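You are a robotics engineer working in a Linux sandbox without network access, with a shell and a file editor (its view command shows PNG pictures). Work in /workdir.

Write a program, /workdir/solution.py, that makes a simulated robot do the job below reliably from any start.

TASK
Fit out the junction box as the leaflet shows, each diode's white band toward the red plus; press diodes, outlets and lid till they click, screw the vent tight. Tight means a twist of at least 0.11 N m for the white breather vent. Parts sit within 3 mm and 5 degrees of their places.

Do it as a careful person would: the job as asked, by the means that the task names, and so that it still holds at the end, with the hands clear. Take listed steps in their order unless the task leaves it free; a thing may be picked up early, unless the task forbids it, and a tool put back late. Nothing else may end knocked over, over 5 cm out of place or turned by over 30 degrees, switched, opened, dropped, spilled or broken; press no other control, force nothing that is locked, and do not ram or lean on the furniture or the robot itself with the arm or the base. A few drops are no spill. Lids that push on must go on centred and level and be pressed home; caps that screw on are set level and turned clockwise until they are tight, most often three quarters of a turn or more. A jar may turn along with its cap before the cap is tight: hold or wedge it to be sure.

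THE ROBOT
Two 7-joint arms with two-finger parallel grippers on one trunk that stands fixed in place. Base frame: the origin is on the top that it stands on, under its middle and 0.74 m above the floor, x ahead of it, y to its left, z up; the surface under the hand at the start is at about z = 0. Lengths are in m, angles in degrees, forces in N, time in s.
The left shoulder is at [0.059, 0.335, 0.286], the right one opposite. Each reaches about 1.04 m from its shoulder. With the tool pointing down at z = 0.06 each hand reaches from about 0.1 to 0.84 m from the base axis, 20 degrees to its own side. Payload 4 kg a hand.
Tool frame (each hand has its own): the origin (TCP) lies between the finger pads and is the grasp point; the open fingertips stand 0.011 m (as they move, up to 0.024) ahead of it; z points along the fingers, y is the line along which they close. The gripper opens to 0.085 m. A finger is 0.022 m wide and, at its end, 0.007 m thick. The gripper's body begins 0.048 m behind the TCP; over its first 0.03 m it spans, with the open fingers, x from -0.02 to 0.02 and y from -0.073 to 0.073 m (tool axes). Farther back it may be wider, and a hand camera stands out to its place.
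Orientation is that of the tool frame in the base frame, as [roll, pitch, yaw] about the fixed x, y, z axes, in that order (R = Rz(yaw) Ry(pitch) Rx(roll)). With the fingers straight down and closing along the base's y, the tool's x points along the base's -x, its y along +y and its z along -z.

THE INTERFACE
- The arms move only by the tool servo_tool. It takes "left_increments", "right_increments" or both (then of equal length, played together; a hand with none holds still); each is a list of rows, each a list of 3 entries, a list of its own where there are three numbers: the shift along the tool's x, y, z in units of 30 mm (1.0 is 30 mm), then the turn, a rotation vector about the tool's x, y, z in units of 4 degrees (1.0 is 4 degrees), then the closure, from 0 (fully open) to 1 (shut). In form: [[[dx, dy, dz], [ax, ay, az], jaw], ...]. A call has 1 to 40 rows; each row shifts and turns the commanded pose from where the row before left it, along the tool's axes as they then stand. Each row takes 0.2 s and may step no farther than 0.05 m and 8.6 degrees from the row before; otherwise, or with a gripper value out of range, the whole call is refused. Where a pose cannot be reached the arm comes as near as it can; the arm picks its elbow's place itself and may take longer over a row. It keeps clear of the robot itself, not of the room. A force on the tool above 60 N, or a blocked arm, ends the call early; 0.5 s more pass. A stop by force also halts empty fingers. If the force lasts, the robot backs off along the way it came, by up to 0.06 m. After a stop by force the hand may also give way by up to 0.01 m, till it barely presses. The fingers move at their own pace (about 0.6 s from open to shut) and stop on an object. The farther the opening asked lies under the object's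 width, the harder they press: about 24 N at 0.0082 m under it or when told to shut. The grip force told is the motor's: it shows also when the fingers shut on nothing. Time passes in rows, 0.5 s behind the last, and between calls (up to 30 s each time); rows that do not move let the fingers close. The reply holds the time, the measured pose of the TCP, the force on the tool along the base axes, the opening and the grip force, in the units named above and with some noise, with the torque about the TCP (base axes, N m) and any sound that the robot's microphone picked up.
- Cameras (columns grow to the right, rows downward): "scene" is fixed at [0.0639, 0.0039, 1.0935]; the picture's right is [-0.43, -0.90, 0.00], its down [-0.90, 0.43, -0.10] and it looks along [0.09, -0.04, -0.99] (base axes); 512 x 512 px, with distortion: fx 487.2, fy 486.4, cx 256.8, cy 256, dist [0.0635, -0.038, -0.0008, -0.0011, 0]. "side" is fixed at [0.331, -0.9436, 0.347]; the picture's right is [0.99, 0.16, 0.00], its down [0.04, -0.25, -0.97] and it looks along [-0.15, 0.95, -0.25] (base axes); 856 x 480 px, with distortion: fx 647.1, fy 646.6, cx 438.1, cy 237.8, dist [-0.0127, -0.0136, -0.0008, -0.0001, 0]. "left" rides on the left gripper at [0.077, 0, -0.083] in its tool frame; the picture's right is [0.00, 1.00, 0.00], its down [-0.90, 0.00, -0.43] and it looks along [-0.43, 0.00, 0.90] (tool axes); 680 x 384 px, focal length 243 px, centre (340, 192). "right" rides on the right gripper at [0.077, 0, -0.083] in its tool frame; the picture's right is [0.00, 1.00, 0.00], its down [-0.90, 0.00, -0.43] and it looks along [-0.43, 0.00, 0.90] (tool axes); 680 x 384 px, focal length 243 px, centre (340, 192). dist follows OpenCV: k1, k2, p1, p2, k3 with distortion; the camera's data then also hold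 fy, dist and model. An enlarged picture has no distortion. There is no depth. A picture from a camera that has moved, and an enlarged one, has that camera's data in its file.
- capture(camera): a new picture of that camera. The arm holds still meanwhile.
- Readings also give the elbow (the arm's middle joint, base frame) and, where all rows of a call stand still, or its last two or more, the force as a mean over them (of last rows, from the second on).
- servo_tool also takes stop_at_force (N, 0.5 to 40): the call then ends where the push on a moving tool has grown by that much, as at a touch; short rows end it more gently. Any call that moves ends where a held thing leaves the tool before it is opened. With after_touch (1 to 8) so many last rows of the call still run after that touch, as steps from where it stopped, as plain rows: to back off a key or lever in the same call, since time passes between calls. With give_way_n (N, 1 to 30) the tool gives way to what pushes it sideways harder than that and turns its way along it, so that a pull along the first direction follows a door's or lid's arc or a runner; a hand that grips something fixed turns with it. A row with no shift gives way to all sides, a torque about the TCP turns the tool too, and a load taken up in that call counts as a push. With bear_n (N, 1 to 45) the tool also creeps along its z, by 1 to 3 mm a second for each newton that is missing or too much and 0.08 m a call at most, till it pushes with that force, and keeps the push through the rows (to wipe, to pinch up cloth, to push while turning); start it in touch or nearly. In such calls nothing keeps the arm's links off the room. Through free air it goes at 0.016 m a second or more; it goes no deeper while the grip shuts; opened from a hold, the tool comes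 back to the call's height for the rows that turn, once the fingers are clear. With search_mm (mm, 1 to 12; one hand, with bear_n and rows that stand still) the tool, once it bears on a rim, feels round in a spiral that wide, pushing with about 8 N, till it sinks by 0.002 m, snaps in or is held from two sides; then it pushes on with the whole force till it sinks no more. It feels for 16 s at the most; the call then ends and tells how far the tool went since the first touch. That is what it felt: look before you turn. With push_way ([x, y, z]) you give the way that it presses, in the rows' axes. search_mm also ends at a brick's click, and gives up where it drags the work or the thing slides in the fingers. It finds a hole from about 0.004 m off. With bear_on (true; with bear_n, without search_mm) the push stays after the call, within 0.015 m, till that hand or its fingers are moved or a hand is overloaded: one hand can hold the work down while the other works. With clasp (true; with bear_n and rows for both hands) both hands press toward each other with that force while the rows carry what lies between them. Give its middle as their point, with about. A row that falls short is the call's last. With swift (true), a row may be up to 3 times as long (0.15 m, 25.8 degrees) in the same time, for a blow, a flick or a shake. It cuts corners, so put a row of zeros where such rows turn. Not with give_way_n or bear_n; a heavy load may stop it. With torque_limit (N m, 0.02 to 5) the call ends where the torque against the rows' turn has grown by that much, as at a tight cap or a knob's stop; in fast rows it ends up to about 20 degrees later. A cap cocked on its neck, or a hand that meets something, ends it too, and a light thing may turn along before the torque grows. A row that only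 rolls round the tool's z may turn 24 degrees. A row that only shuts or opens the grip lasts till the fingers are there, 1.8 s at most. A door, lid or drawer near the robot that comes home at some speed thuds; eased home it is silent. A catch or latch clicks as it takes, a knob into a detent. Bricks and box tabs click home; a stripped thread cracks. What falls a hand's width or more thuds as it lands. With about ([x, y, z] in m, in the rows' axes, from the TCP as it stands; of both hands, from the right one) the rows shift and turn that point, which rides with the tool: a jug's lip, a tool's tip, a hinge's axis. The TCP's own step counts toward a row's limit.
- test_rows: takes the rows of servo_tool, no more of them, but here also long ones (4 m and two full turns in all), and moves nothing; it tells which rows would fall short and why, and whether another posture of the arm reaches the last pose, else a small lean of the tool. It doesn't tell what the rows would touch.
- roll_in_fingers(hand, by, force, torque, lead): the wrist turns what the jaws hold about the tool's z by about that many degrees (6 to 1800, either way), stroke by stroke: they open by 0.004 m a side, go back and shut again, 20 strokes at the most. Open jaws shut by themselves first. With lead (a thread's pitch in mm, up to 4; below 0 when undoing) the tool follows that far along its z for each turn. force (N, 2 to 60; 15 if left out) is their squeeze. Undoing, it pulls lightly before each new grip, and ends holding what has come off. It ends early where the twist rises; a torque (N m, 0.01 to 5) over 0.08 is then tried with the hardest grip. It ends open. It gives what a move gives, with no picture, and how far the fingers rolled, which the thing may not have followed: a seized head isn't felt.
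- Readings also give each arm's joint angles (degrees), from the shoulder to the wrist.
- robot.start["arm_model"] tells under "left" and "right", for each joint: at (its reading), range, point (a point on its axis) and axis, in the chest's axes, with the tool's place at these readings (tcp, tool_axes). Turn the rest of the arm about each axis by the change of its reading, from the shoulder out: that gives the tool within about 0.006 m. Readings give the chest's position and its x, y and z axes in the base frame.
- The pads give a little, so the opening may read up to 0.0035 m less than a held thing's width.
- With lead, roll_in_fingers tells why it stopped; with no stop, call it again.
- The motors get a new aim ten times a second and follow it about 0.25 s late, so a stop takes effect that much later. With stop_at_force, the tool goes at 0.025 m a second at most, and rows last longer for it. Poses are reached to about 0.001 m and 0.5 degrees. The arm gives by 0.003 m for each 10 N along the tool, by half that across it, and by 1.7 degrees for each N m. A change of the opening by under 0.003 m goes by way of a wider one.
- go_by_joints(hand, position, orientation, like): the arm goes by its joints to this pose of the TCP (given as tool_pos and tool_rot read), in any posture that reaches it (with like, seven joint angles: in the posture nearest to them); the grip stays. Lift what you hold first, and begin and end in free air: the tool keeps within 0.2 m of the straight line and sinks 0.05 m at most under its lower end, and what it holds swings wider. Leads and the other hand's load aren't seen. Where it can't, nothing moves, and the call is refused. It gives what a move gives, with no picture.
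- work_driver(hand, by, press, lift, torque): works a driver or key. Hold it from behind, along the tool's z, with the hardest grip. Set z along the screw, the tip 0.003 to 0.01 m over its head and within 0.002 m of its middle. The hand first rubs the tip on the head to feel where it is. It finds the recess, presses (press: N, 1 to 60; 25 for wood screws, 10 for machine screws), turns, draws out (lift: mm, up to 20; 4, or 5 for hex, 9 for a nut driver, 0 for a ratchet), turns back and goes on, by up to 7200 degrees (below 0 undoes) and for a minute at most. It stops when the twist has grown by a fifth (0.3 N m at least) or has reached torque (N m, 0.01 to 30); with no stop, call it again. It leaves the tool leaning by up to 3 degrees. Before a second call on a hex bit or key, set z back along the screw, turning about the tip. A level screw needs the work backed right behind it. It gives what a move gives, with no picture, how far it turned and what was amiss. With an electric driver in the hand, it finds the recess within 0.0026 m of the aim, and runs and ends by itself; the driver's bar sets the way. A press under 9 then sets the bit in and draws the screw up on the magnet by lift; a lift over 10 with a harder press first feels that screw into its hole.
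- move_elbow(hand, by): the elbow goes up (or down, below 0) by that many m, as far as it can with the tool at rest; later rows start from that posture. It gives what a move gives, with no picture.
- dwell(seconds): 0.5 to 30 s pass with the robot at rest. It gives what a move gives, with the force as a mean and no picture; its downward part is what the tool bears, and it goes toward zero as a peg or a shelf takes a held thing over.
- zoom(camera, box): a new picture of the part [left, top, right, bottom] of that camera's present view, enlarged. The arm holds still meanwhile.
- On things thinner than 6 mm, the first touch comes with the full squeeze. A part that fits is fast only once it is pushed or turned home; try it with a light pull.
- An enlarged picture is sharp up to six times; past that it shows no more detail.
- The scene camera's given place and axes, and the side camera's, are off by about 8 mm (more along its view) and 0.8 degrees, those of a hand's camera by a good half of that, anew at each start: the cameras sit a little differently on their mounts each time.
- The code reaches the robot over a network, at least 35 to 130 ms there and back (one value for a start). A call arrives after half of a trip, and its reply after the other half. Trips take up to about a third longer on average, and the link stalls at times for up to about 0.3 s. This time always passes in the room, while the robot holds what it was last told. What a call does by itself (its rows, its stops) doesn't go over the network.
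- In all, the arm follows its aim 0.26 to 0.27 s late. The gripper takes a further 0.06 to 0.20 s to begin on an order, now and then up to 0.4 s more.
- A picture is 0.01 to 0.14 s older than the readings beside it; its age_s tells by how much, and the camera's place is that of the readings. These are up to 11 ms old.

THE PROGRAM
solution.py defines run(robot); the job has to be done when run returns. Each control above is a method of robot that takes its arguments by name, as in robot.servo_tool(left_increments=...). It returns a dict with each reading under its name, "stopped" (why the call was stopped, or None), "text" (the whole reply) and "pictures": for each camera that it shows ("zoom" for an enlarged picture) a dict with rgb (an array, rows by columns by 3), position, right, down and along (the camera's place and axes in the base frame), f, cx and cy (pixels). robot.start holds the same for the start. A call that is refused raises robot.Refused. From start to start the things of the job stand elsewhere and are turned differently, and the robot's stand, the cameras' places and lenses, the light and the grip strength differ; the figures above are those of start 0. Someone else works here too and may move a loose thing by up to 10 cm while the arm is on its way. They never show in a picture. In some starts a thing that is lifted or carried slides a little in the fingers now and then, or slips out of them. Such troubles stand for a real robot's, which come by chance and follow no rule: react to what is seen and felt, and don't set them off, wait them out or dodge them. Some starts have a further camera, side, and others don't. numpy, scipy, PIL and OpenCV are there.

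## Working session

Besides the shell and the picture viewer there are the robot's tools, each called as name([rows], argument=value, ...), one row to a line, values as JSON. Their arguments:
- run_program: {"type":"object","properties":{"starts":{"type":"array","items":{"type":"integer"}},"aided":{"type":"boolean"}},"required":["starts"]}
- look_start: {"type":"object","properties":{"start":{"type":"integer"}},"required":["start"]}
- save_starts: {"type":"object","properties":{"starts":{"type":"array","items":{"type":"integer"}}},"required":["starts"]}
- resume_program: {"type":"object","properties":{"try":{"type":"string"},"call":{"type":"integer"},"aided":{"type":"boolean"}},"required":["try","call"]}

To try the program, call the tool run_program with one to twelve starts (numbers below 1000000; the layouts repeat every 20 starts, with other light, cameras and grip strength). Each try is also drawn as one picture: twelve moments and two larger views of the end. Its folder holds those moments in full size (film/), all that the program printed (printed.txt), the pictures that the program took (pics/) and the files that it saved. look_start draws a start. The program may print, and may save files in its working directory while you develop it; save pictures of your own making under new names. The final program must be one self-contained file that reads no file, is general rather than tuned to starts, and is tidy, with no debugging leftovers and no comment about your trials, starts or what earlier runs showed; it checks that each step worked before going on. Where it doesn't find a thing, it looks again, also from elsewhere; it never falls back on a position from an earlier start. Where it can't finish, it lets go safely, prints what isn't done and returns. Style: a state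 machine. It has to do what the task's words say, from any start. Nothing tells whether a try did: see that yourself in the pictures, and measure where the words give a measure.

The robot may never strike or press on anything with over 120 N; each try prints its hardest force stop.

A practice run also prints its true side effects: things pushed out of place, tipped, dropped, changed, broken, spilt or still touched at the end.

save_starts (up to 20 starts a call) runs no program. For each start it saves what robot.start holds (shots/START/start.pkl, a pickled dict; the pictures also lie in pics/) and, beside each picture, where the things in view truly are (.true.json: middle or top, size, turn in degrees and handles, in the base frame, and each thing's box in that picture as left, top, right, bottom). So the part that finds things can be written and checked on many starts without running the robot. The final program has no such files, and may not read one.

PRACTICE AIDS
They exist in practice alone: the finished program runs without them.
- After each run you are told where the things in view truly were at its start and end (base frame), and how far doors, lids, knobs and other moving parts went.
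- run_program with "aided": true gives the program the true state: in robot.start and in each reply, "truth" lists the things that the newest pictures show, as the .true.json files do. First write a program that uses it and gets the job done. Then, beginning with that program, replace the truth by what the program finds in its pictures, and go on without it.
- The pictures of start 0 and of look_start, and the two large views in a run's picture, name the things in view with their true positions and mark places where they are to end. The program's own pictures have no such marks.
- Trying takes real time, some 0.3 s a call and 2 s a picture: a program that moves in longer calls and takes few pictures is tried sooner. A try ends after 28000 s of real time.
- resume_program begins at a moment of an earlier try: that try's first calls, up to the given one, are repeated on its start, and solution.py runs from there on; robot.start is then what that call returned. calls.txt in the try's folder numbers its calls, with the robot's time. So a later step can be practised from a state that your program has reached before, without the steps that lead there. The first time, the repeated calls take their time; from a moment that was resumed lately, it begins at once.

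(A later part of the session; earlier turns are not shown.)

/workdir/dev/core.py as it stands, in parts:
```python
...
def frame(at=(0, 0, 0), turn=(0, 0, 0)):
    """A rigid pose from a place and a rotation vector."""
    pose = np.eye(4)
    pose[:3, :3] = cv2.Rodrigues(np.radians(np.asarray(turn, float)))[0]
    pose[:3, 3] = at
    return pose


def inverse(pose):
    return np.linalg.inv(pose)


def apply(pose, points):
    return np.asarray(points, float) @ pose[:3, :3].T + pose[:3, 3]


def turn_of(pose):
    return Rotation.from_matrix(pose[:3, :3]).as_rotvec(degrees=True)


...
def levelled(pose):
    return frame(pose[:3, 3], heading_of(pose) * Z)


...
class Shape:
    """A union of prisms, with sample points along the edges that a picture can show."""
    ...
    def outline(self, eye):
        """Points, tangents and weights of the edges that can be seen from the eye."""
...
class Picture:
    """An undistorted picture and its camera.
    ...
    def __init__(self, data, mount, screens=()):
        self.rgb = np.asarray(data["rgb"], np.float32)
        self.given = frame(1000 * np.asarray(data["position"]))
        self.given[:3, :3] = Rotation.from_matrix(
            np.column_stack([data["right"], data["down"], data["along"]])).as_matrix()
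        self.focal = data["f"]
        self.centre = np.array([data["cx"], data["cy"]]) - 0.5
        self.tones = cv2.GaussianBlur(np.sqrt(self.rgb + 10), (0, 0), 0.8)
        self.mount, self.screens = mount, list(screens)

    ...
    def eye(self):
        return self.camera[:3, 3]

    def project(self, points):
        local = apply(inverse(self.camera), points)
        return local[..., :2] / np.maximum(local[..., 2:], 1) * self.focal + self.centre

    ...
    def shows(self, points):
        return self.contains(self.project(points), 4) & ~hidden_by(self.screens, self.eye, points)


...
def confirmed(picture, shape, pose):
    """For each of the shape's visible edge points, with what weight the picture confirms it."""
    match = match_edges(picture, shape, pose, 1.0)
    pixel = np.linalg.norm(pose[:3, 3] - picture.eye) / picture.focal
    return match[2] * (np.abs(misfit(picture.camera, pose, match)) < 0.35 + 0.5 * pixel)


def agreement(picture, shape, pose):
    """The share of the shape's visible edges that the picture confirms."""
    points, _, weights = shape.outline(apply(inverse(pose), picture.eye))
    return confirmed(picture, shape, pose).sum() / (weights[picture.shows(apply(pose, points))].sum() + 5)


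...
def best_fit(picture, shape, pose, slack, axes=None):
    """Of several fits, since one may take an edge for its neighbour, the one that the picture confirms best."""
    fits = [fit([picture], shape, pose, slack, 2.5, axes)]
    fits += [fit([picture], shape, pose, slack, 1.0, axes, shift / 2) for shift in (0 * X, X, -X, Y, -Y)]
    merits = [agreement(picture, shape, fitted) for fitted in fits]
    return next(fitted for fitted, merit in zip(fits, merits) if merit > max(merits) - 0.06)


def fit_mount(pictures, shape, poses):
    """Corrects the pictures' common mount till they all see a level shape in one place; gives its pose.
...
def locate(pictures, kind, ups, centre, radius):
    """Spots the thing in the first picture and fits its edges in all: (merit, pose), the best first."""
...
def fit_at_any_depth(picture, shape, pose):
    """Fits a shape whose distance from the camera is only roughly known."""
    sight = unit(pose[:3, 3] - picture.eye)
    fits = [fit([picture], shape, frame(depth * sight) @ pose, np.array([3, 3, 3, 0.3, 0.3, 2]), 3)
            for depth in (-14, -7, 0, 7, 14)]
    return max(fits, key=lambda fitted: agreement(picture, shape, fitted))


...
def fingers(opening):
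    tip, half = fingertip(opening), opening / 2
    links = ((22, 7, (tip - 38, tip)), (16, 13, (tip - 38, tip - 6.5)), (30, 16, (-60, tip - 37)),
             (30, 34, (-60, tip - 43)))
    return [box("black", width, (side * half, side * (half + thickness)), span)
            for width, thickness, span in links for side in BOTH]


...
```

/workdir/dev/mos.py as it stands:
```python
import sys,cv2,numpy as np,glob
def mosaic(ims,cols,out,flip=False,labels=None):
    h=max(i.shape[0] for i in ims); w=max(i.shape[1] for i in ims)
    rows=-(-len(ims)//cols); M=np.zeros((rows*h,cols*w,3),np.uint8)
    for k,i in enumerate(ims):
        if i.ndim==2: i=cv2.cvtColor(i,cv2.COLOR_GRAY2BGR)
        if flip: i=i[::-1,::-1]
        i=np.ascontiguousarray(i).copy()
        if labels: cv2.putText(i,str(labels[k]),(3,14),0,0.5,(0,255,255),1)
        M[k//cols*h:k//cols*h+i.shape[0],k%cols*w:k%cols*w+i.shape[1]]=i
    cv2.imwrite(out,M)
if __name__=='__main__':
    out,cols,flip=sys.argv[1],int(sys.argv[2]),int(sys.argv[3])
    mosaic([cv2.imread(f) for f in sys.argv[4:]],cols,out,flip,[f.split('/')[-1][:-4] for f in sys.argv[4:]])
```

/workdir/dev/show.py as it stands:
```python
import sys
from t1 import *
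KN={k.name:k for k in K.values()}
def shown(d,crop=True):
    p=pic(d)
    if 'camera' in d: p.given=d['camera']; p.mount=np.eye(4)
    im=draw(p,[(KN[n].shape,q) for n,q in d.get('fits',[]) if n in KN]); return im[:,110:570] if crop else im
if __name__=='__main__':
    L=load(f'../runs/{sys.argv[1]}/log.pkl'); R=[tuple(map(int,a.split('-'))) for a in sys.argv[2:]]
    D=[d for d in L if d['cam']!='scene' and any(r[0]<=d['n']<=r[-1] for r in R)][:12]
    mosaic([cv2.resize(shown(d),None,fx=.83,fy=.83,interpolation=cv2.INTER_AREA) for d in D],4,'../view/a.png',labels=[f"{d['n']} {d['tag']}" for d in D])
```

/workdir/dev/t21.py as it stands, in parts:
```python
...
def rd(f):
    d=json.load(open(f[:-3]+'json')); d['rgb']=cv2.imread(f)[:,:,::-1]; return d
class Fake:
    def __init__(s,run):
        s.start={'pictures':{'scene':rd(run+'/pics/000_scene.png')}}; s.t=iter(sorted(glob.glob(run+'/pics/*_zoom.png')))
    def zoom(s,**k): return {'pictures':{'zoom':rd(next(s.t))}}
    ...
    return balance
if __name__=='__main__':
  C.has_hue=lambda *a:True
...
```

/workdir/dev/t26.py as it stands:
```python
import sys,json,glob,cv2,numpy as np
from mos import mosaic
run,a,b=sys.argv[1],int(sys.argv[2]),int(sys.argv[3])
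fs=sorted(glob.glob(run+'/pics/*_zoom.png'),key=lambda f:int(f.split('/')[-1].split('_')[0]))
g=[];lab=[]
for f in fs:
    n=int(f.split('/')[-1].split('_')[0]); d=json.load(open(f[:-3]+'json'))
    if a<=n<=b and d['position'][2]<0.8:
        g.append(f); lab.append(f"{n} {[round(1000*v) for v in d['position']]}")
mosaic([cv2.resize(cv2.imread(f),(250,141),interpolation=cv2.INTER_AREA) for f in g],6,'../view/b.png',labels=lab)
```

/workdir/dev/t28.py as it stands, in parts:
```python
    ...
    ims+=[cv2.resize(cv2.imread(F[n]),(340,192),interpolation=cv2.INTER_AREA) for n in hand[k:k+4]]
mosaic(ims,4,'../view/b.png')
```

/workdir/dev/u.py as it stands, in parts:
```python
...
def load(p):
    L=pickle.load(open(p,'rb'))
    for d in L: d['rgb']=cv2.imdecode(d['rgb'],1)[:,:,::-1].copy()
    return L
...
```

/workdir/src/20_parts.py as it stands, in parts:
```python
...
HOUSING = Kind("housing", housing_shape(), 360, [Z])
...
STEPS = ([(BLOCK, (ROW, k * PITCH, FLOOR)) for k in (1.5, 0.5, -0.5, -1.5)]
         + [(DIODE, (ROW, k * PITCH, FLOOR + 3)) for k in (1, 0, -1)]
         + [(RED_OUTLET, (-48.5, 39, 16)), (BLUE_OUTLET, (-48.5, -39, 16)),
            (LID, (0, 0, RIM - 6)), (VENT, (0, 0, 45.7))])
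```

run_program(starts=[139,140,141,142,143,144,145,146,147,148,149,150])

```text
start 139: the program ran to its end; ended at 735 s after 420 calls; force stops 0; side effects: none; picture: runs/041_start139/film.png
truly, at the start (base frame, m): brass terminal block middle [0.157, 0.263, 0.005], turned -89.0 degrees; brass terminal block middle [0.48, -0.09, 0.005], turned 45.0 degrees; brass terminal block middle [0.308, 0.212, 0.005], turned 117.0 degrees; brass terminal block middle [0.178, 0.367, 0.005], turned -7.0 degrees; bypass diode middle [0.349, 0.313, 0.01], turned -65.0 degrees; bypass diode middle [0.488, 0.239, 0.01], turned -36.0 degrees; bypass diode middle [0.302, 0.285, 0.01], turned 47.0 degrees; red cable outlet middle [0.183, -0.14, 0.01], turned -32.0 degrees; blue cable outlet middle [0.257, -0.192, 0.01], turned -12.0 degrees; finned lid middle [0.432, -0.267, 0.011], turned 66.0 degrees; white breather vent middle [0.234, 0.099, 0.01], turned -174.0 degrees; junction box housing middle [0.378, 0.02, 0.021], turned -90.0 degrees; junction box leaflet middle [0.628, 0.029, 0.133], turned -89.0 degrees; diode board middle [0.408, 0.21, 0.006], turned -90.0 degrees; scrap tray middle [0.428, 0.43, 0.015], turned -90.0 degrees; worn wheel middle [0.288, 0.44, 0.013], turned -90.0 degrees
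truly, at the end (base frame, m): brass terminal block middle [0.384, 0.06, 0.015], turned -90.0 degrees; brass terminal block middle [0.384, 0.007, 0.015], turned 90.0 degrees; brass terminal block middle [0.384, 0.033, 0.015], turned 90.0 degrees; brass terminal block middle [0.384, -0.019, 0.015], turned -90.0 degrees; bypass diode middle [0.384, 0.047, 0.023], turned -90.0 degrees; bypass diode middle [0.384, -0.006, 0.023], turned -90.0 degrees; bypass diode middle [0.384, 0.02, 0.023], turned -90.0 degrees; red cable outlet middle [0.328, 0.059, 0.026], turned -90.0 degrees; blue cable outlet middle [0.329, -0.019, 0.026], turned -90.0 degrees; finned lid middle [0.378, 0.02, 0.042], turned 91.0 degrees; white breather vent middle [0.378, 0.02, 0.056], turned 155.0 degrees; untidy teal t-shirt middle [0.316, -0.69, 0.008], its own corners (two of the hem, then the upper outer ends) [[0.125, -0.597, 0.002], [0.232, -0.51, 0.002], [0.13, -0.699, 0.008], [0.117, -0.623, 0.001]], the middle of its top edge [0.453, -0.503, 0.011], 33% lying open; roller parts board middle [0.368, 0.72, 0.01], turned -90.0 degrees; worn wheel middle [0.288, 0.44, 0.013], turned -90.0 degrees; new wheel middle [0.428, 0.72, 0.021], turned -90.0 degrees; scrap tray middle [0.428, 0.43, 0.015], turned -90.0 degrees
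pick: the terminal block is not where it should be
All parts are fitted.

start 140: the program ran to its end; ended at 881 s after 511 calls; force stops 0; side effects: none; picture: runs/041_start140/film.png
truly, at the start (base frame, m): brass terminal block middle [0.181, -0.068, 0.005], turned 87.0 degrees; brass terminal block middle [0.493, 0.075, 0.005], turned 7.0 degrees; brass terminal block middle [0.157, 0.243, 0.005], turned 107.0 degrees; brass terminal block middle [0.498, -0.159, 0.005], turned -107.0 degrees; bypass diode middle [0.259, 0.055, 0.01], turned 89.0 degrees; bypass diode middle [0.512, -0.009, 0.01], turned 124.0 degrees; bypass diode middle [0.278, 0.215, 0.01], turned 79.0 degrees; red cable outlet middle [0.338, -0.26, 0.01], turned 92.0 degrees; blue cable outlet middle [0.08, -0.208, 0.01], turned 92.0 degrees; finned lid middle [0.456, -0.283, 0.011], turned 102.0 degrees; white breather vent middle [0.284, -0.109, 0.01], turned -91.0 degrees; scrap tray middle [0.428, 0.33, 0.015], turned -90.0 degrees; junction box housing middle [0.378, -0.08, 0.021], turned -90.0 degrees; junction box leaflet middle [0.637, -0.08, 0.133], turned -90.0 degrees; diode board middle [0.408, 0.11, 0.006], turned -90.0 degrees; roller leaflet middle [0.637, 0.48, 0.133], turned -90.0 degrees
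truly, at the end (base frame, m): brass terminal block middle [0.384, -0.041, 0.015], turned -90.0 degrees; brass terminal block middle [0.384, -0.118, 0.015], turned 90.0 degrees; brass terminal block middle [0.384, -0.092, 0.015], turned 90.0 degrees; brass terminal block middle [0.384, -0.066, 0.015], turned -90.0 degrees; bypass diode middle [0.384, -0.105, 0.023], turned -90.0 degrees; bypass diode middle [0.384, -0.053, 0.023], turned -90.0 degrees; bypass diode middle [0.384, -0.079, 0.023], turned -90.0 degrees; red cable outlet middle [0.329, -0.041, 0.026], turned -90.0 degrees; blue cable outlet middle [0.329, -0.119, 0.026], turned -90.0 degrees; finned lid middle [0.379, -0.08, 0.042], turned 90.0 degrees; white breather vent middle [0.379, -0.08, 0.056], turned 172.0 degrees; untidy teal t-shirt middle [0.316, -0.79, 0.008], its own corners (two of the hem, then the upper outer ends) [[0.125, -0.697, 0.002], [0.233, -0.61, 0.002], [0.131, -0.799, 0.008], [0.118, -0.723, 0.001]], the middle of its top edge [0.453, -0.603, 0.011], 33% lying open; roller parts board middle [0.368, 0.62, 0.01], turned -90.0 degrees; new wheel middle [0.428, 0.62, 0.021], turned -90.0 degrees; worn wheel middle [0.288, 0.34, 0.013], turned -90.0 degrees
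pick: the diode is not where it should be
carry: the blue outlet has slid in the fingers
All parts are fitted.

start 141: the program ran to its end; ended at 906 s after 530 calls; force stops 0; side effects: none; picture: runs/041_start141/film.png
truly, at the start (base frame, m): brass terminal block middle [0.383, 0.277, 0.005], turned -33.0 degrees; brass terminal block middle [0.185, 0.014, 0.005], turned -70.0 degrees; brass terminal block middle [0.175, 0.243, 0.005], turned -41.0 degrees; brass terminal block middle [0.436, 0.04, 0.005], turned 92.0 degrees; bypass diode middle [0.232, 0.115, 0.01], turned 67.0 degrees; bypass diode middle [0.449, 0.126, 0.01], turned -67.0 degrees; bypass diode middle [0.189, 0.175, 0.01], turned 118.0 degrees; red cable outlet middle [0.215, -0.353, 0.01], turned -149.0 degrees; blue cable outlet middle [0.049, -0.143, 0.01], turned -157.0 degrees; finned lid middle [0.387, -0.333, 0.011], turned 74.0 degrees; white breather vent middle [0.351, -0.171, 0.01], turned -55.0 degrees; roller leaflet middle [0.587, 0.53, 0.133], turned -90.0 degrees; junction box housing middle [0.328, -0.03, 0.021], turned -90.0 degrees; junction box leaflet middle [0.587, -0.03, 0.133], turned -90.0 degrees; scrap tray middle [0.378, 0.38, 0.015], turned -90.0 degrees; diode board middle [0.358, 0.16, 0.006], turned -90.0 degrees
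truly, at the end (base frame, m): brass terminal block middle [0.334, -0.069, 0.015], turned -90.0 degrees; brass terminal block middle [0.334, -0.043, 0.015], turned -90.0 degrees; brass terminal block middle [0.334, 0.008, 0.015], turned -90.0 degrees; brass terminal block middle [0.334, -0.018, 0.015], turned 90.0 degrees; bypass diode middle [0.334, -0.056, 0.023], turned -90.0 degrees; bypass diode middle [0.334, -0.005, 0.023], turned -90.0 degrees; bypass diode middle [0.334, -0.031, 0.023], turned -90.0 degrees; red cable outlet middle [0.278, 0.008, 0.026], turned -90.0 degrees; blue cable outlet middle [0.279, -0.07, 0.026], turned -90.0 degrees; finned lid middle [0.328, -0.031, 0.042], turned -90.0 degrees; white breather vent middle [0.328, -0.031, 0.056], turned -81.0 degrees; untidy teal t-shirt middle [0.266, -0.74, 0.008], its own corners (two of the hem, then the upper outer ends) [[0.075, -0.647, 0.002], [0.182, -0.56, 0.002], [0.08, -0.749, 0.008], [0.067, -0.673, 0.001]], the middle of its top edge [0.403, -0.553, 0.011], 33% lying open; roller parts board middle [0.318, 0.67, 0.01], turned -90.0 degrees; new wheel middle [0.378, 0.67, 0.021], turned -90.0 degrees; worn wheel middle [0.238, 0.39, 0.013], turned -90.0 degrees; scrap tray middle [0.378, 0.38, 0.015], turned -90.0 degrees
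carry: the diode has slid in the fingers
carry: the lid is not where it should be
carry: the lid is not where it should be
pick: the fingers do not hold the lid
All parts are fitted.

start 142: the program ran to its end; ended at 714 s after 432 calls; force stops 0; side effects: none; picture: runs/041_start142/film.png
truly, at the start (base frame, m): brass terminal block middle [0.229, 0.0, 0.005], turned -74.0 degrees; brass terminal block middle [0.463, 0.224, 0.005], turned 14.0 degrees; brass terminal block middle [0.214, -0.107, 0.005], turned 49.0 degrees; brass terminal block middle [0.493, 0.103, 0.005], turned 153.0 degrees; bypass diode middle [0.485, 0.172, 0.01], turned -122.0 degrees; bypass diode middle [0.312, 0.143, 0.01], turned 5.0 degrees; bypass diode middle [0.106, -0.056, 0.01], turned 122.0 degrees; red cable outlet middle [0.266, -0.405, 0.01], turned 129.0 degrees; blue cable outlet middle [0.23, -0.249, 0.01], turned -87.0 degrees; finned lid middle [0.402, -0.34, 0.011], turned -86.0 degrees; white breather vent middle [0.321, 0.255, 0.01], turned 20.0 degrees; junction box leaflet middle [0.637, -0.08, 0.133], turned -90.0 degrees; diode board middle [0.408, 0.11, 0.006], turned -90.0 degrees; junction box housing middle [0.378, -0.08, 0.021], turned -90.0 degrees; scrap tray middle [0.428, 0.33, 0.015], turned -90.0 degrees; worn wheel middle [0.288, 0.34, 0.013], turned -90.0 degrees
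truly, at the end (base frame, m): brass terminal block middle [0.384, -0.041, 0.015], turned -90.0 degrees; brass terminal block middle [0.384, -0.119, 0.015], turned -90.0 degrees; brass terminal block middle [0.384, -0.067, 0.015], turned -90.0 degrees; brass terminal block middle [0.385, -0.093, 0.015], turned 90.0 degrees; bypass diode middle [0.384, -0.08, 0.023], turned -90.0 degrees; bypass diode middle [0.384, -0.106, 0.023], turned -90.0 degrees; red cable outlet middle [0.329, -0.041, 0.026], turned -90.0 degrees; blue cable outlet middle [0.329, -0.119, 0.026], turned -90.0 degrees; finned lid middle [0.379, -0.079, 0.042], turned -90.0 degrees; white breather vent middle [0.379, -0.079, 0.056], turned -48.0 degrees; untidy teal t-shirt middle [0.316, -0.79, 0.008], its own corners (two of the hem, then the upper outer ends) [[0.125, -0.697, 0.002], [0.233, -0.61, 0.002], [0.131, -0.799, 0.008], [0.118, -0.723, 0.001]], the middle of its top edge [0.453, -0.603, 0.011], 33% lying open; roller parts board middle [0.368, 0.62, 0.01], turned -90.0 degrees; new wheel middle [0.428, 0.62, 0.021], turned -90.0 degrees; worn wheel middle [0.288, 0.34, 0.013], turned -90.0 degrees
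carry: the terminal block has slid in the fingers
All parts are fitted.

start 143: the program ran to its end; ended at 673 s after 396 calls; force stops 0; side effects: none; picture: runs/041_start143/film.png
truly, at the start (base frame, m): brass terminal block middle [0.244, 0.177, 0.005], turned 73.0 degrees; brass terminal block middle [0.241, 0.113, 0.005], turned -174.0 degrees; brass terminal block middle [0.489, -0.058, 0.005], turned 57.0 degrees; brass terminal block middle [0.129, -0.03, 0.005], turned -117.0 degrees; bypass diode middle [0.291, 0.075, 0.01], turned -93.0 degrees; bypass diode middle [0.346, -0.181, 0.01], turned 17.0 degrees; bypass diode middle [0.481, -0.124, 0.01], turned -74.0 degrees; red cable outlet middle [0.25, -0.092, 0.01], turned 26.0 degrees; blue cable outlet middle [0.22, -0.237, 0.01], turned 174.0 degrees; finned lid middle [0.418, -0.304, 0.011], turned -86.0 degrees; white breather vent middle [0.269, 0.013, 0.01], turned -50.0 degrees; junction box leaflet middle [0.637, -0.08, 0.133], turned -90.0 degrees; junction box housing middle [0.378, -0.08, 0.021], turned -90.0 degrees; diode board middle [0.408, 0.11, 0.006], turned -90.0 degrees; scrap tray middle [0.428, 0.33, 0.015], turned -90.0 degrees; worn wheel middle [0.288, 0.34, 0.013], turned -90.0 degrees
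truly, at the end (base frame, m): brass terminal block middle [0.384, -0.092, 0.015], turned 90.0 degrees; brass terminal block middle [0.384, -0.118, 0.015], turned -90.0 degrees; brass terminal block middle [0.384, -0.066, 0.015], turned 90.0 degrees; brass terminal block middle [0.384, -0.04, 0.015], turned -90.0 degrees; bypass diode middle [0.384, -0.053, 0.023], turned -90.0 degrees; bypass diode middle [0.384, -0.079, 0.023], turned -90.0 degrees; bypass diode middle [0.384, -0.105, 0.023], turned -90.0 degrees; red cable outlet middle [0.329, -0.041, 0.026], turned -90.0 degrees; blue cable outlet middle [0.329, -0.119, 0.026], turned -90.0 degrees; finned lid middle [0.378, -0.079, 0.042], turned -90.0 degrees; white breather vent middle [0.378, -0.079, 0.056], turned -62.0 degrees; roller parts board middle [0.368, 0.62, 0.01], turned -90.0 degrees; untidy teal t-shirt middle [0.316, -0.79, 0.008], its own corners (two of the hem, then the upper outer ends) [[0.125, -0.697, 0.002], [0.232, -0.61, 0.002], [0.13, -0.799, 0.008], [0.117, -0.723, 0.001]], the middle of its top edge [0.453, -0.603, 0.011], 33% lying open; new wheel middle [0.428, 0.62, 0.021], turned -90.0 degrees; worn wheel middle [0.288, 0.34, 0.013], turned -90.0 degrees
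All parts are fitted.

start 144: the program ran to its end; ended at 777 s after 440 calls; force stops 0; side effects: none; picture: runs/041_start144/film.png
truly, at the start (base frame, m): brass terminal block middle [0.134, 0.093, 0.005], turned -19.0 degrees; brass terminal block middle [0.254, 0.086, 0.005], turned -44.0 degrees; brass terminal block middle [0.105, 0.02, 0.005], turned 102.0 degrees; brass terminal block middle [0.233, -0.077, 0.005], turned 85.0 degrees; bypass diode middle [0.484, 0.01, 0.01], turned -129.0 degrees; bypass diode middle [0.211, -0.007, 0.01], turned 63.0 degrees; bypass diode middle [0.274, 0.264, 0.01], turned -105.0 degrees; red cable outlet middle [0.273, -0.244, 0.01], turned -15.0 degrees; blue cable outlet middle [0.151, -0.186, 0.01], turned 45.0 degrees; finned lid middle [0.427, -0.349, 0.011], turned 89.0 degrees; white breather vent middle [0.202, 0.257, 0.01], turned 19.0 degrees; roller leaflet middle [0.637, 0.48, 0.133], turned -90.0 degrees; junction box leaflet middle [0.616, -0.057, 0.133], turned -89.0 degrees; junction box housing middle [0.378, -0.08, 0.021], turned -90.0 degrees; scrap tray middle [0.428, 0.33, 0.015], turned -90.0 degrees; diode board middle [0.408, 0.11, 0.006], turned -90.0 degrees
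truly, at the end (base frame, m): brass terminal block middle [0.384, -0.093, 0.015], turned -90.0 degrees; brass terminal block middle [0.384, -0.066, 0.015], turned -90.0 degrees; brass terminal block middle [0.384, -0.04, 0.015], turned 90.0 degrees; brass terminal block middle [0.385, -0.119, 0.015], turned -89.0 degrees; bypass diode middle [0.384, -0.106, 0.023], turned -90.0 degrees; bypass diode middle [0.384, -0.079, 0.023], turned -90.0 degrees; bypass diode middle [0.384, -0.053, 0.023], turned -90.0 degrees; red cable outlet middle [0.328, -0.041, 0.026], turned -90.0 degrees; blue cable outlet middle [0.329, -0.119, 0.026], turned -90.0 degrees; finned lid middle [0.378, -0.08, 0.042], turned -90.0 degrees; white breather vent middle [0.378, -0.08, 0.056], turned -37.0 degrees; roller parts board middle [0.368, 0.62, 0.01], turned -90.0 degrees; untidy teal t-shirt middle [0.316, -0.79, 0.008], its own corners (two of the hem, then the upper outer ends) [[0.125, -0.697, 0.002], [0.232, -0.61, 0.002], [0.13, -0.799, 0.008], [0.117, -0.723, 0.001]], the middle of its top edge [0.453, -0.603, 0.011], 33% lying open; new wheel middle [0.428, 0.62, 0.021], turned -90.0 degrees; worn wheel middle [0.288, 0.34, 0.013], turned -90.0 degrees
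All parts are fitted.

start 145: the program ran to its end; ended at 728 s after 411 calls; force stops 0; side effects: none; picture: runs/041_start145/film.png
truly, at the start (base frame, m): brass terminal block middle [0.273, 0.002, 0.005], turned -155.0 degrees; brass terminal block middle [0.255, -0.151, 0.005], turned -45.0 degrees; brass terminal block middle [0.132, 0.013, 0.005], turned -92.0 degrees; brass terminal block middle [0.227, 0.096, 0.005], turned 48.0 degrees; bypass diode middle [0.457, 0.011, 0.01], turned 83.0 degrees; bypass diode middle [0.202, -0.09, 0.01], turned -154.0 degrees; bypass diode middle [0.29, 0.155, 0.01], turned 36.0 degrees; red cable outlet middle [0.381, -0.386, 0.01], turned -96.0 degrees; blue cable outlet middle [0.158, -0.168, 0.01], turned 52.0 degrees; finned lid middle [0.36, -0.248, 0.011], turned -178.0 degrees; white breather vent middle [0.105, 0.146, 0.01], turned 129.0 degrees; junction box leaflet middle [0.605, -0.063, 0.133], turned -97.0 degrees; junction box housing middle [0.378, -0.08, 0.021], turned -90.0 degrees; diode board middle [0.408, 0.11, 0.006], turned -90.0 degrees; scrap tray middle [0.428, 0.33, 0.015], turned -90.0 degrees; worn wheel middle [0.288, 0.34, 0.013], turned -90.0 degrees
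truly, at the end (base frame, m): brass terminal block middle [0.384, -0.119, 0.015], turned 91.0 degrees; brass terminal block middle [0.384, -0.041, 0.015], turned -89.0 degrees; brass terminal block middle [0.384, -0.067, 0.015], turned -89.0 degrees; brass terminal block middle [0.384, -0.093, 0.015], turned -89.0 degrees; bypass diode middle [0.384, -0.08, 0.023], turned -90.0 degrees; bypass diode middle [0.384, -0.054, 0.023], turned -90.0 degrees; bypass diode middle [0.384, -0.106, 0.023], turned -90.0 degrees; red cable outlet middle [0.328, -0.041, 0.026], turned -90.0 degrees; blue cable outlet middle [0.329, -0.119, 0.026], turned -90.0 degrees; finned lid middle [0.378, -0.08, 0.042], turned -90.0 degrees; white breather vent middle [0.378, -0.08, 0.056], turned 21.0 degrees; roller parts board middle [0.368, 0.62, 0.01], turned -90.0 degrees; untidy teal t-shirt middle [0.316, -0.79, 0.008], its own corners (two of the hem, then the upper outer ends) [[0.125, -0.697, 0.002], [0.232, -0.61, 0.002], [0.13, -0.799, 0.008], [0.117, -0.723, 0.001]], the middle of its top edge [0.453, -0.603, 0.011], 33% lying open; new wheel middle [0.428, 0.62, 0.021], turned -90.0 degrees; worn wheel middle [0.288, 0.34, 0.013], turned -90.0 degrees
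All parts are fitted.

start 146: the program ran to its end; ended at 689 s after 396 calls; force stops 0; side effects: none; picture: runs/041_start146/film.png
truly, at the start (base frame, m): brass terminal block middle [0.19, 0.206, 0.005], turned 33.0 degrees; brass terminal block middle [0.269, -0.043, 0.005], turned 66.0 degrees; brass terminal block middle [0.303, 0.23, 0.005], turned 88.0 degrees; brass terminal block middle [0.311, 0.341, 0.005], turned 30.0 degrees; bypass diode middle [0.234, 0.304, 0.01], turned 15.0 degrees; bypass diode middle [0.477, 0.068, 0.01], turned -67.0 degrees; bypass diode middle [0.174, 0.125, 0.01], turned -152.0 degrees; red cable outlet middle [0.502, -0.048, 0.01], turned 176.0 degrees; blue cable outlet middle [0.206, -0.244, 0.01], turned -28.0 degrees; finned lid middle [0.345, -0.242, 0.011], turned 37.0 degrees; white breather vent middle [0.306, -0.128, 0.01], turned -136.0 degrees; junction box housing middle [0.378, 0.02, 0.021], turned -90.0 degrees; diode board middle [0.408, 0.21, 0.006], turned -90.0 degrees; scrap tray middle [0.428, 0.43, 0.015], turned -90.0 degrees; junction box leaflet middle [0.637, 0.02, 0.133], turned -90.0 degrees; worn wheel middle [0.288, 0.44, 0.013], turned -90.0 degrees
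truly, at the end (base frame, m): brass terminal block middle [0.384, 0.059, 0.015], turned -90.0 degrees; brass terminal block middle [0.384, 0.007, 0.015], turned 90.0 degrees; brass terminal block middle [0.384, 0.033, 0.015], turned 90.0 degrees; brass terminal block middle [0.385, -0.019, 0.015], turned -90.0 degrees; bypass diode middle [0.384, 0.02, 0.023], turned -90.0 degrees; bypass diode middle [0.384, -0.005, 0.023], turned -90.0 degrees; bypass diode middle [0.384, 0.047, 0.023], turned -90.0 degrees; red cable outlet middle [0.328, 0.059, 0.026], turned -90.0 degrees; blue cable outlet middle [0.329, -0.019, 0.026], turned -90.0 degrees; finned lid middle [0.378, 0.02, 0.042], turned 90.0 degrees; white breather vent middle [0.378, 0.02, 0.056], turned -151.0 degrees; untidy teal t-shirt middle [0.316, -0.69, 0.008], its own corners (two of the hem, then the upper outer ends) [[0.125, -0.597, 0.002], [0.233, -0.51, 0.002], [0.131, -0.699, 0.008], [0.118, -0.623, 0.001]], the middle of its top edge [0.453, -0.503, 0.011], 33% lying open; roller parts board middle [0.368, 0.72, 0.01], turned -90.0 degrees; worn wheel middle [0.288, 0.44, 0.013], turned -90.0 degrees; new wheel middle [0.428, 0.72, 0.021], turned -90.0 degrees; scrap tray middle [0.428, 0.43, 0.015], turned -90.0 degrees
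All parts are fitted.

start 147: the program ran to its end; ended at 699 s after 414 calls; force stops 0; side effects: none; picture: runs/041_start147/film.png
truly, at the start (base frame, m): brass terminal block middle [0.28, 0.25, 0.005], turned -16.0 degrees; brass terminal block middle [0.269, -0.013, 0.005], turned -51.0 degrees; brass terminal block middle [0.246, -0.076, 0.005], turned -157.0 degrees; brass terminal block middle [0.277, -0.336, 0.005], turned 29.0 degrees; bypass diode middle [0.503, -0.085, 0.01], turned -82.0 degrees; bypass diode middle [0.139, 0.214, 0.01], turned 103.0 degrees; bypass diode middle [0.265, 0.108, 0.01], turned 144.0 degrees; red cable outlet middle [0.093, -0.031, 0.01], turned -160.0 degrees; blue cable outlet middle [0.363, -0.227, 0.01], turned -96.0 degrees; finned lid middle [0.376, -0.387, 0.011], turned 81.0 degrees; white breather vent middle [0.498, 0.077, 0.01], turned -45.0 degrees; junction box housing middle [0.378, -0.08, 0.021], turned -90.0 degrees; junction box leaflet middle [0.637, -0.08, 0.133], turned -90.0 degrees; diode board middle [0.408, 0.11, 0.006], turned -90.0 degrees; scrap tray middle [0.428, 0.33, 0.015], turned -90.0 degrees; worn wheel middle [0.288, 0.34, 0.013], turned -90.0 degrees
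truly, at the end (base frame, m): brass terminal block middle [0.384, -0.04, 0.015], turned -90.0 degrees; brass terminal block middle [0.384, -0.066, 0.015], turned -90.0 degrees; brass terminal block middle [0.384, -0.118, 0.015], turned -90.0 degrees; brass terminal block middle [0.384, -0.092, 0.015], turned 90.0 degrees; bypass diode middle [0.384, -0.079, 0.023], turned -90.0 degrees; bypass diode middle [0.384, -0.106, 0.023], turned -90.0 degrees; bypass diode middle [0.384, -0.053, 0.023], turned -90.0 degrees; red cable outlet middle [0.328, -0.041, 0.026], turned -89.0 degrees; blue cable outlet middle [0.329, -0.119, 0.026], turned -90.0 degrees; finned lid middle [0.378, -0.08, 0.042], turned 91.0 degrees; white breather vent middle [0.378, -0.08, 0.056], turned -59.0 degrees; roller parts board middle [0.368, 0.62, 0.01], turned -90.0 degrees; untidy teal t-shirt middle [0.316, -0.79, 0.008], its own corners (two of the hem, then the upper outer ends) [[0.125, -0.697, 0.002], [0.232, -0.61, 0.002], [0.13, -0.799, 0.008], [0.117, -0.723, 0.001]], the middle of its top edge [0.453, -0.603, 0.011], 33% lying open; new wheel middle [0.428, 0.62, 0.021], turned -90.0 degrees; worn wheel middle [0.288, 0.34, 0.013], turned -90.0 degrees
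All parts are fitted.

start 148: the program ran to its end; ended at 924 s after 521 calls; force stops 0; side effects: none; picture: runs/041_start148/film.png
truly, at the start (base frame, m): brass terminal block middle [0.278, 0.233, 0.005], turned -17.0 degrees; brass terminal block middle [0.315, 0.157, 0.005], turned 164.0 degrees; brass terminal block middle [0.42, 0.325, 0.005], turned -60.0 degrees; brass terminal block middle [0.3, 0.343, 0.005], turned 72.0 degrees; bypass diode middle [0.364, -0.122, 0.01], turned -79.0 degrees; bypass diode middle [0.496, 0.078, 0.01], turned 31.0 degrees; bypass diode middle [0.3, 0.057, 0.01], turned 63.0 degrees; red cable outlet middle [0.197, -0.141, 0.01], turned -67.0 degrees; blue cable outlet middle [0.113, -0.188, 0.01], turned -174.0 degrees; finned lid middle [0.377, -0.236, 0.011], turned 37.0 degrees; white breather vent middle [0.239, 0.181, 0.01], turned -88.0 degrees; junction box housing middle [0.378, 0.02, 0.021], turned -90.0 degrees; scrap tray middle [0.428, 0.43, 0.015], turned -90.0 degrees; roller leaflet middle [0.637, 0.58, 0.133], turned -90.0 degrees; junction box leaflet middle [0.633, 0.03, 0.133], turned -89.0 degrees; worn wheel middle [0.288, 0.44, 0.013], turned -90.0 degrees
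truly, at the end (base frame, m): brass terminal block middle [0.384, 0.007, 0.015], turned -90.0 degrees; brass terminal block middle [0.384, -0.019, 0.015], turned 90.0 degrees; brass terminal block middle [0.384, 0.059, 0.015], turned 90.0 degrees; brass terminal block middle [0.384, 0.033, 0.015], turned 90.0 degrees; bypass diode middle [0.384, 0.046, 0.023], turned -90.0 degrees; bypass diode middle [0.384, 0.02, 0.023], turned -90.0 degrees; bypass diode middle [0.384, -0.006, 0.023], turned -90.0 degrees; red cable outlet middle [0.328, 0.059, 0.026], turned -90.0 degrees; blue cable outlet middle [0.329, -0.019, 0.026], turned -90.0 degrees; finned lid middle [0.378, 0.02, 0.042], turned 90.0 degrees; white breather vent middle [0.378, 0.02, 0.056], turned -99.0 degrees; untidy teal t-shirt middle [0.316, -0.69, 0.008], its own corners (two of the hem, then the upper outer ends) [[0.125, -0.597, 0.002], [0.232, -0.51, 0.002], [0.13, -0.699, 0.008], [0.117, -0.623, 0.001]], the middle of its top edge [0.453, -0.503, 0.011], 33% lying open; roller parts board middle [0.368, 0.72, 0.01], turned -90.0 degrees; worn wheel middle [0.288, 0.44, 0.013], turned -90.0 degrees; new wheel middle [0.428, 0.72, 0.021], turned -90.0 degrees; scrap tray middle [0.428, 0.43, 0.015], turned -90.0 degrees
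carry: stopped in row 14 (left hand): the held thing left the tool; the commanded pose is now the measured one
carry: stopped in row 19 (left hand): the held thing left the tool; the commanded pose is now the measured one
carry: the diode has slid in the fingers
All parts are fitted.

start 149: the program ran to its end; ended at 932 s after 513 calls; force stops 0; side effects: none; picture: runs/041_start149/film.png
truly, at the start (base frame, m): brass terminal block middle [0.228, -0.078, 0.005], turned 37.0 degrees; brass terminal block middle [0.151, 0.169, 0.005], turned -7.0 degrees; brass terminal block middle [0.187, 0.028, 0.005], turned 69.0 degrees; brass terminal block middle [0.212, 0.238, 0.005], turned -108.0 degrees; bypass diode middle [0.083, 0.18, 0.01], turned 53.0 degrees; bypass diode middle [0.429, -0.03, 0.01], turned 104.0 degrees; bypass diode middle [0.379, 0.274, 0.007], turned -138.0 degrees; red cable outlet middle [0.253, 0.123, 0.01], turned 73.0 degrees; blue cable outlet middle [0.092, -0.233, 0.01], turned 93.0 degrees; finned lid middle [0.3, -0.211, 0.011], turned 172.0 degrees; white breather vent middle [0.446, -0.087, 0.01], turned -141.0 degrees; junction box leaflet middle [0.587, -0.03, 0.133], turned -90.0 degrees; diode board middle [0.369, 0.187, 0.006], turned -89.0 degrees; junction box housing middle [0.328, -0.03, 0.021], turned -90.0 degrees; scrap tray middle [0.378, 0.38, 0.015], turned -90.0 degrees; worn wheel middle [0.238, 0.39, 0.013], turned -90.0 degrees
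truly, at the end (base frame, m): brass terminal block middle [0.334, -0.016, 0.015], turned -90.0 degrees; brass terminal block middle [0.334, -0.042, 0.015], turned -90.0 degrees; brass terminal block middle [0.334, 0.01, 0.015], turned 90.0 degrees; brass terminal block middle [0.335, -0.068, 0.015], turned -89.0 degrees; bypass diode middle [0.334, -0.029, 0.023], turned -90.0 degrees; bypass diode middle [0.334, -0.003, 0.023], turned -90.0 degrees; bypass diode middle [0.334, -0.055, 0.023], turned -90.0 degrees; red cable outlet middle [0.278, 0.009, 0.026], turned -90.0 degrees; blue cable outlet middle [0.279, -0.069, 0.026], turned -90.0 degrees; finned lid middle [0.328, -0.03, 0.042], turned 90.0 degrees; white breather vent middle [0.328, -0.03, 0.056], turned -136.0 degrees; untidy teal t-shirt middle [0.266, -0.74, 0.008], its own corners (two of the hem, then the upper outer ends) [[0.075, -0.647, 0.002], [0.183, -0.56, 0.002], [0.081, -0.749, 0.008], [0.068, -0.673, 0.001]], the middle of its top edge [0.403, -0.553, 0.011], 33% lying open; roller parts board middle [0.318, 0.67, 0.01], turned -90.0 degrees; new wheel middle [0.378, 0.67, 0.021], turned -90.0 degrees; worn wheel middle [0.238, 0.39, 0.013], turned -90.0 degrees; scrap tray middle [0.378, 0.38, 0.015], turned -90.0 degrees
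pick: the diode is not where it should be
All parts are fitted.

start 150: the program ran to its end; ended at 1040 s after 604 calls; force stops 0; side effects: none; picture: runs/041_start150/film.png
truly, at the start (base frame, m): brass terminal block middle [0.474, -0.142, 0.005], turned -171.0 degrees; brass terminal block middle [0.245, -0.112, 0.005], turned 91.0 degrees; brass terminal block middle [0.317, 0.207, 0.005], turned -58.0 degrees; brass terminal block middle [0.495, 0.108, 0.005], turned 82.0 degrees; bypass diode middle [0.412, 0.245, 0.01], turned 82.0 degrees; bypass diode middle [0.235, 0.083, 0.01], turned 51.0 degrees; bypass diode middle [0.297, -0.256, 0.01], turned -42.0 degrees; red cable outlet middle [0.231, -0.039, 0.01], turned -14.0 degrees; blue cable outlet middle [0.221, -0.19, 0.01], turned 163.0 degrees; finned lid middle [0.411, -0.298, 0.011], turned 73.0 degrees; white breather vent middle [0.482, -0.053, 0.01], turned 121.0 degrees; junction box housing middle [0.378, -0.08, 0.021], turned -90.0 degrees; diode board middle [0.408, 0.11, 0.006], turned -90.0 degrees; junction box leaflet middle [0.637, -0.08, 0.133], turned -90.0 degrees; scrap tray middle [0.428, 0.33, 0.015], turned -90.0 degrees; worn wheel middle [0.288, 0.34, 0.013], turned -90.0 degrees
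truly, at the end (base frame, m): brass terminal block middle [0.384, -0.092, 0.015], turned -90.0 degrees; brass terminal block middle [0.384, -0.066, 0.015], turned 90.0 degrees; brass terminal block middle [0.384, -0.04, 0.015], turned -90.0 degrees; brass terminal block middle [0.384, -0.118, 0.015], turned -90.0 degrees; bypass diode middle [0.384, -0.053, 0.023], turned -90.0 degrees; bypass diode middle [0.384, -0.079, 0.023], turned -90.0 degrees; bypass diode middle [0.384, -0.105, 0.023], turned -90.0 degrees; red cable outlet middle [0.329, -0.041, 0.026], turned -90.0 degrees; blue cable outlet middle [0.329, -0.119, 0.026], turned -90.0 degrees; finned lid middle [0.378, -0.079, 0.042], turned 90.0 degrees; white breather vent middle [0.378, -0.079, 0.056], turned 131.0 degrees; roller parts board middle [0.368, 0.62, 0.01], turned -90.0 degrees; untidy teal t-shirt middle [0.316, -0.79, 0.008], its own corners (two of the hem, then the upper outer ends) [[0.125, -0.697, 0.002], [0.233, -0.61, 0.002], [0.131, -0.799, 0.008], [0.118, -0.723, 0.001]], the middle of its top edge [0.453, -0.603, 0.011], 33% lying open; new wheel middle [0.428, 0.62, 0.021], turned -90.0 degrees; worn wheel middle [0.288, 0.34, 0.013], turned -90.0 degrees
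carry: stopped in row 21 (left hand): the held thing left the tool; the commanded pose is now the measured one
carry: the diode has slid in the fingers
carry: the lid has slid in the fingers
All parts are fitted.
```

```bash
cd /workdir; cp solution.py dev/safe_041.py; cd dev; OMP_NUM_THREADS=1 python3 inner2.py 10 041_start142; n=$(ls ../runs/041_start141/pics | sort -n | tail -1 | cut -c1-3); echo $n; python3 t26.py ../runs/041_start141 $((n-150)) $((n-25))
```

```text
571
```

View /workdir/view/a.png

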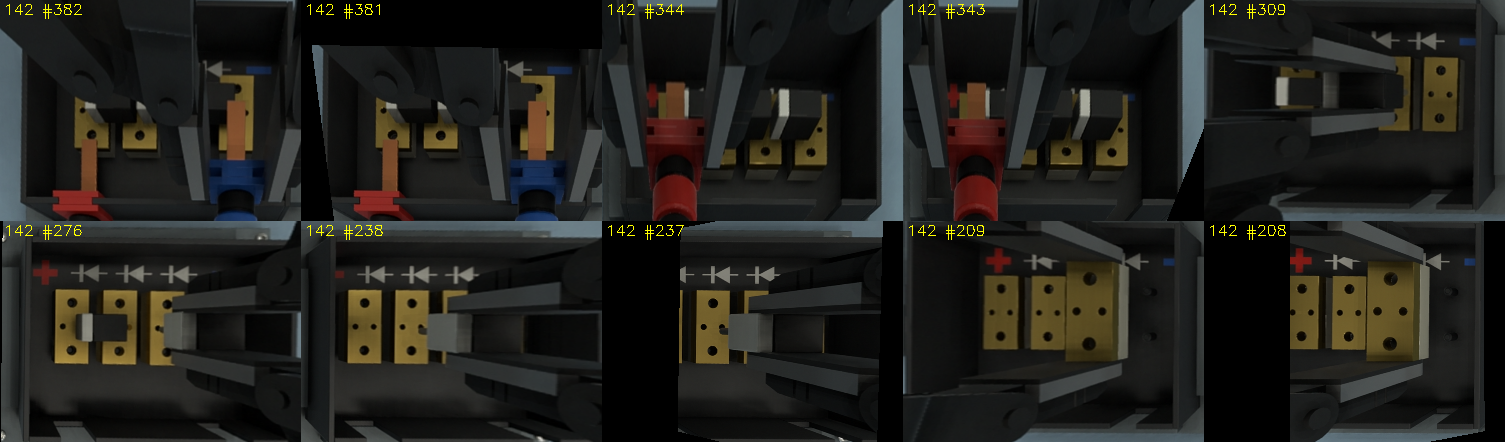

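View /workdir/view/b.png

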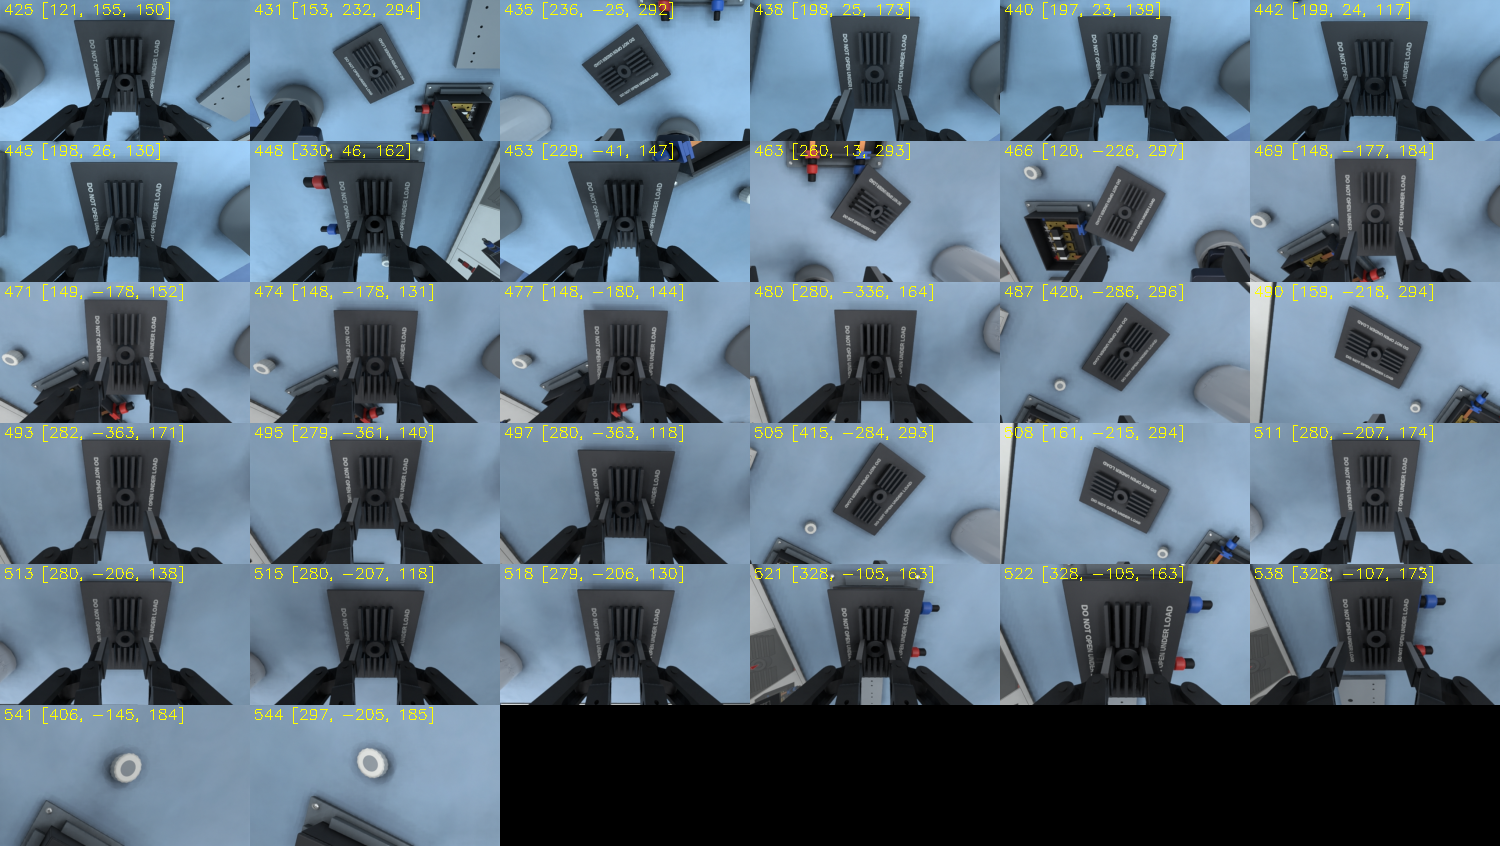

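```bash
cd /workdir/dev; cat > t31.py <<'E'
import json,glob,cv2,numpy as np,core as C
from t21 import rd
from mos import mosaic
np.set_printoptions(precision=2,suppress=True)
run='../runs/041_start141'
F={int(f.split('/')[-1].split('_')[0]):f for f in glob.glob(run+'/pics/*_zoom.png')}
hand=[n for n in sorted(F) if json.load(open(F[n][:-3]+'json'))['position'][2]<0.8]
print([n for n in hand if 395<n<426])
rough=np.array([328,-30,0.]); mounts=[]
for k in (0,4):
    mount=np.eye(4); P=[C.Picture(rd(F[n]),mount) for n in hand[k:k+4]]
    poses=[C.fit_at_any_depth(p,C.HOUSING.shape,C.levelled(C.locate([p],C.HOUSING,[C.Z],rough,45)[0][1])) for p in P]
    H=C.fit_mount(P,C.HOUSING.shape,poses); mounts.append(mount)
lens=C.frame((77,0,-83)); lens[:3,:3]=np.array([[0,1,0],[-.9026,0,-.4305],[-.4305,0,.9026]]).T
K=C.LID; ims=[]
asm=[(C.HOUSING.shape,H)]+[(k.shape,H@C.frame(s)) for k,s in C.STEPS[:9]]
def draw(p,pose):
    im=np.ascontiguousarray((255*(p.rgb[:,:,::-1]/255)**.7).astype(np.uint8)); pts=K.shape.outline(C.apply(C.inverse(pose),p.eye))[0]; w=C.apply(pose,pts); w=w[p.shows(w)]
    for q,c in zip(p.project(w),C.confirmed(p,K.shape,pose)): cv2.circle(im,tuple(int(round(v)) for v in q),1,(0,int(255*min(1,c*1.0)),int(255*(1-min(1,c)))),-1)
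    return im
i=hand.index(425)
if __name__=='__main__':
  for m,seq in ((0,hand[i-7:i+1]),(0,hand[i+1:i+9]),(1,[505,508,511,513,515,518,521])):
    V=[C.Picture(rd(F[n]),mounts[m]) for n in seq[:2]]
    t=C.Picture(rd(F[seq[4]]),mounts[m]).given@C.inverse(lens)
    L=C.locate(V,K,[C.Z],t[:3,3],30)
    if not L or L[0][0]<.4:
        m=1-m; V=[C.Picture(rd(F[n]),mounts[m]) for n in seq[:2]]; L=C.locate(V,K,[C.Z],t[:3,3],30)
    me,pose=L[0]; print('arm',m,me,pose[:3,3]); prev=None
    for j,n in enumerate(seq[2:]):
        p=C.Picture(rd(F[n]),mounts[m]); tool=p.given@C.inverse(lens)
        p.screens=[(C.Shape(C.fingers(35 if j<3 else 23),50),tool)]+asm
        if j<3: new=C.best_fit(p,K.shape,pose,C.ON_BENCH)
        else: pose=tool@C.inverse(prev)@pose; new=C.best_fit(p,K.shape,pose,C.IN_HAND,tool@C.PADS)
        d=C.inverse(pose)@new; pose,prev=new,tool
        print('  ',n,round(C.agreement(p,K.shape,pose),2),d[:3,3],C.turn_of(d))
        if j in (3,4): ims.append(draw(p,pose)[:,100:580])
  mosaic(ims[0::2]+ims[1::2],3,'../view/b.png')
E
OMP_NUM_THREADS=1 python3 t31.py
```

```text
[397, 403, 406, 409, 412, 414, 417, 420, 425]
arm 0 0.5087345240114642 [ 394.94 -331.61    0.04]
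   409 0.45 [0.14 4.   0.19] [0.04 2.09 0.54]
   412 0.39 [-0.08 -0.62  0.03] [-0.06  0.59  0.34]
   414 0.37 [-0.9  -1.65 -0.07] [ 0.52  0.11 -0.23]
   417 0.38 [ 0.44 -0.35 -0.07] [-0.71 -0.27 -0.08]
   420 0.39 [0.65 0.7  0.12] [-0.73  0.24 -0.71]
   425 0.66 [0.38 4.28 0.1 ] [ 2.09 -0.3   0.1 ]
arm 0 0.4320719611825976 [154.37  91.14   0.2 ]
   438 0.32 [ 1.33 -1.84  0.02] [ 0.04 -0.31 -0.95]
   440 0.29 [-0.65 -0.37 -0.03] [0.96 1.1  0.02]
   442 0.34 [-0.07  1.4   0.04] [ 0.88 -0.75  0.68]
   445 0.34 [ 0.53 -1.29  0.08] [ 1.17 -0.21  0.12]
   448 0.41 [ 0.73 -3.27  0.13] [-1.72  0.31 -0.08]
   453 0.51 [ 0.02 -3.5   0.52] [-7.58 -0.11 -0.17]
arm 1 0.434484789999446 [ 276.59 -281.95   -0.2 ]
   511 0.31 [ 1.85  0.39 -0.06] [-0.35  0.47 -0.66]
   513 0.31 [-0.28 -0.13 -0.04] [0.64 0.05 0.17]
   515 0.3 [ 0.68  0.07 -0.06] [0.91 0.01 0.1 ]
   518 0.29 [0.36 0.33 0.03] [0.96 0.22 0.19]
   521 0.35 [ 0.33 -1.42  0.08] [ 1.03  0.18 -0.14]
```

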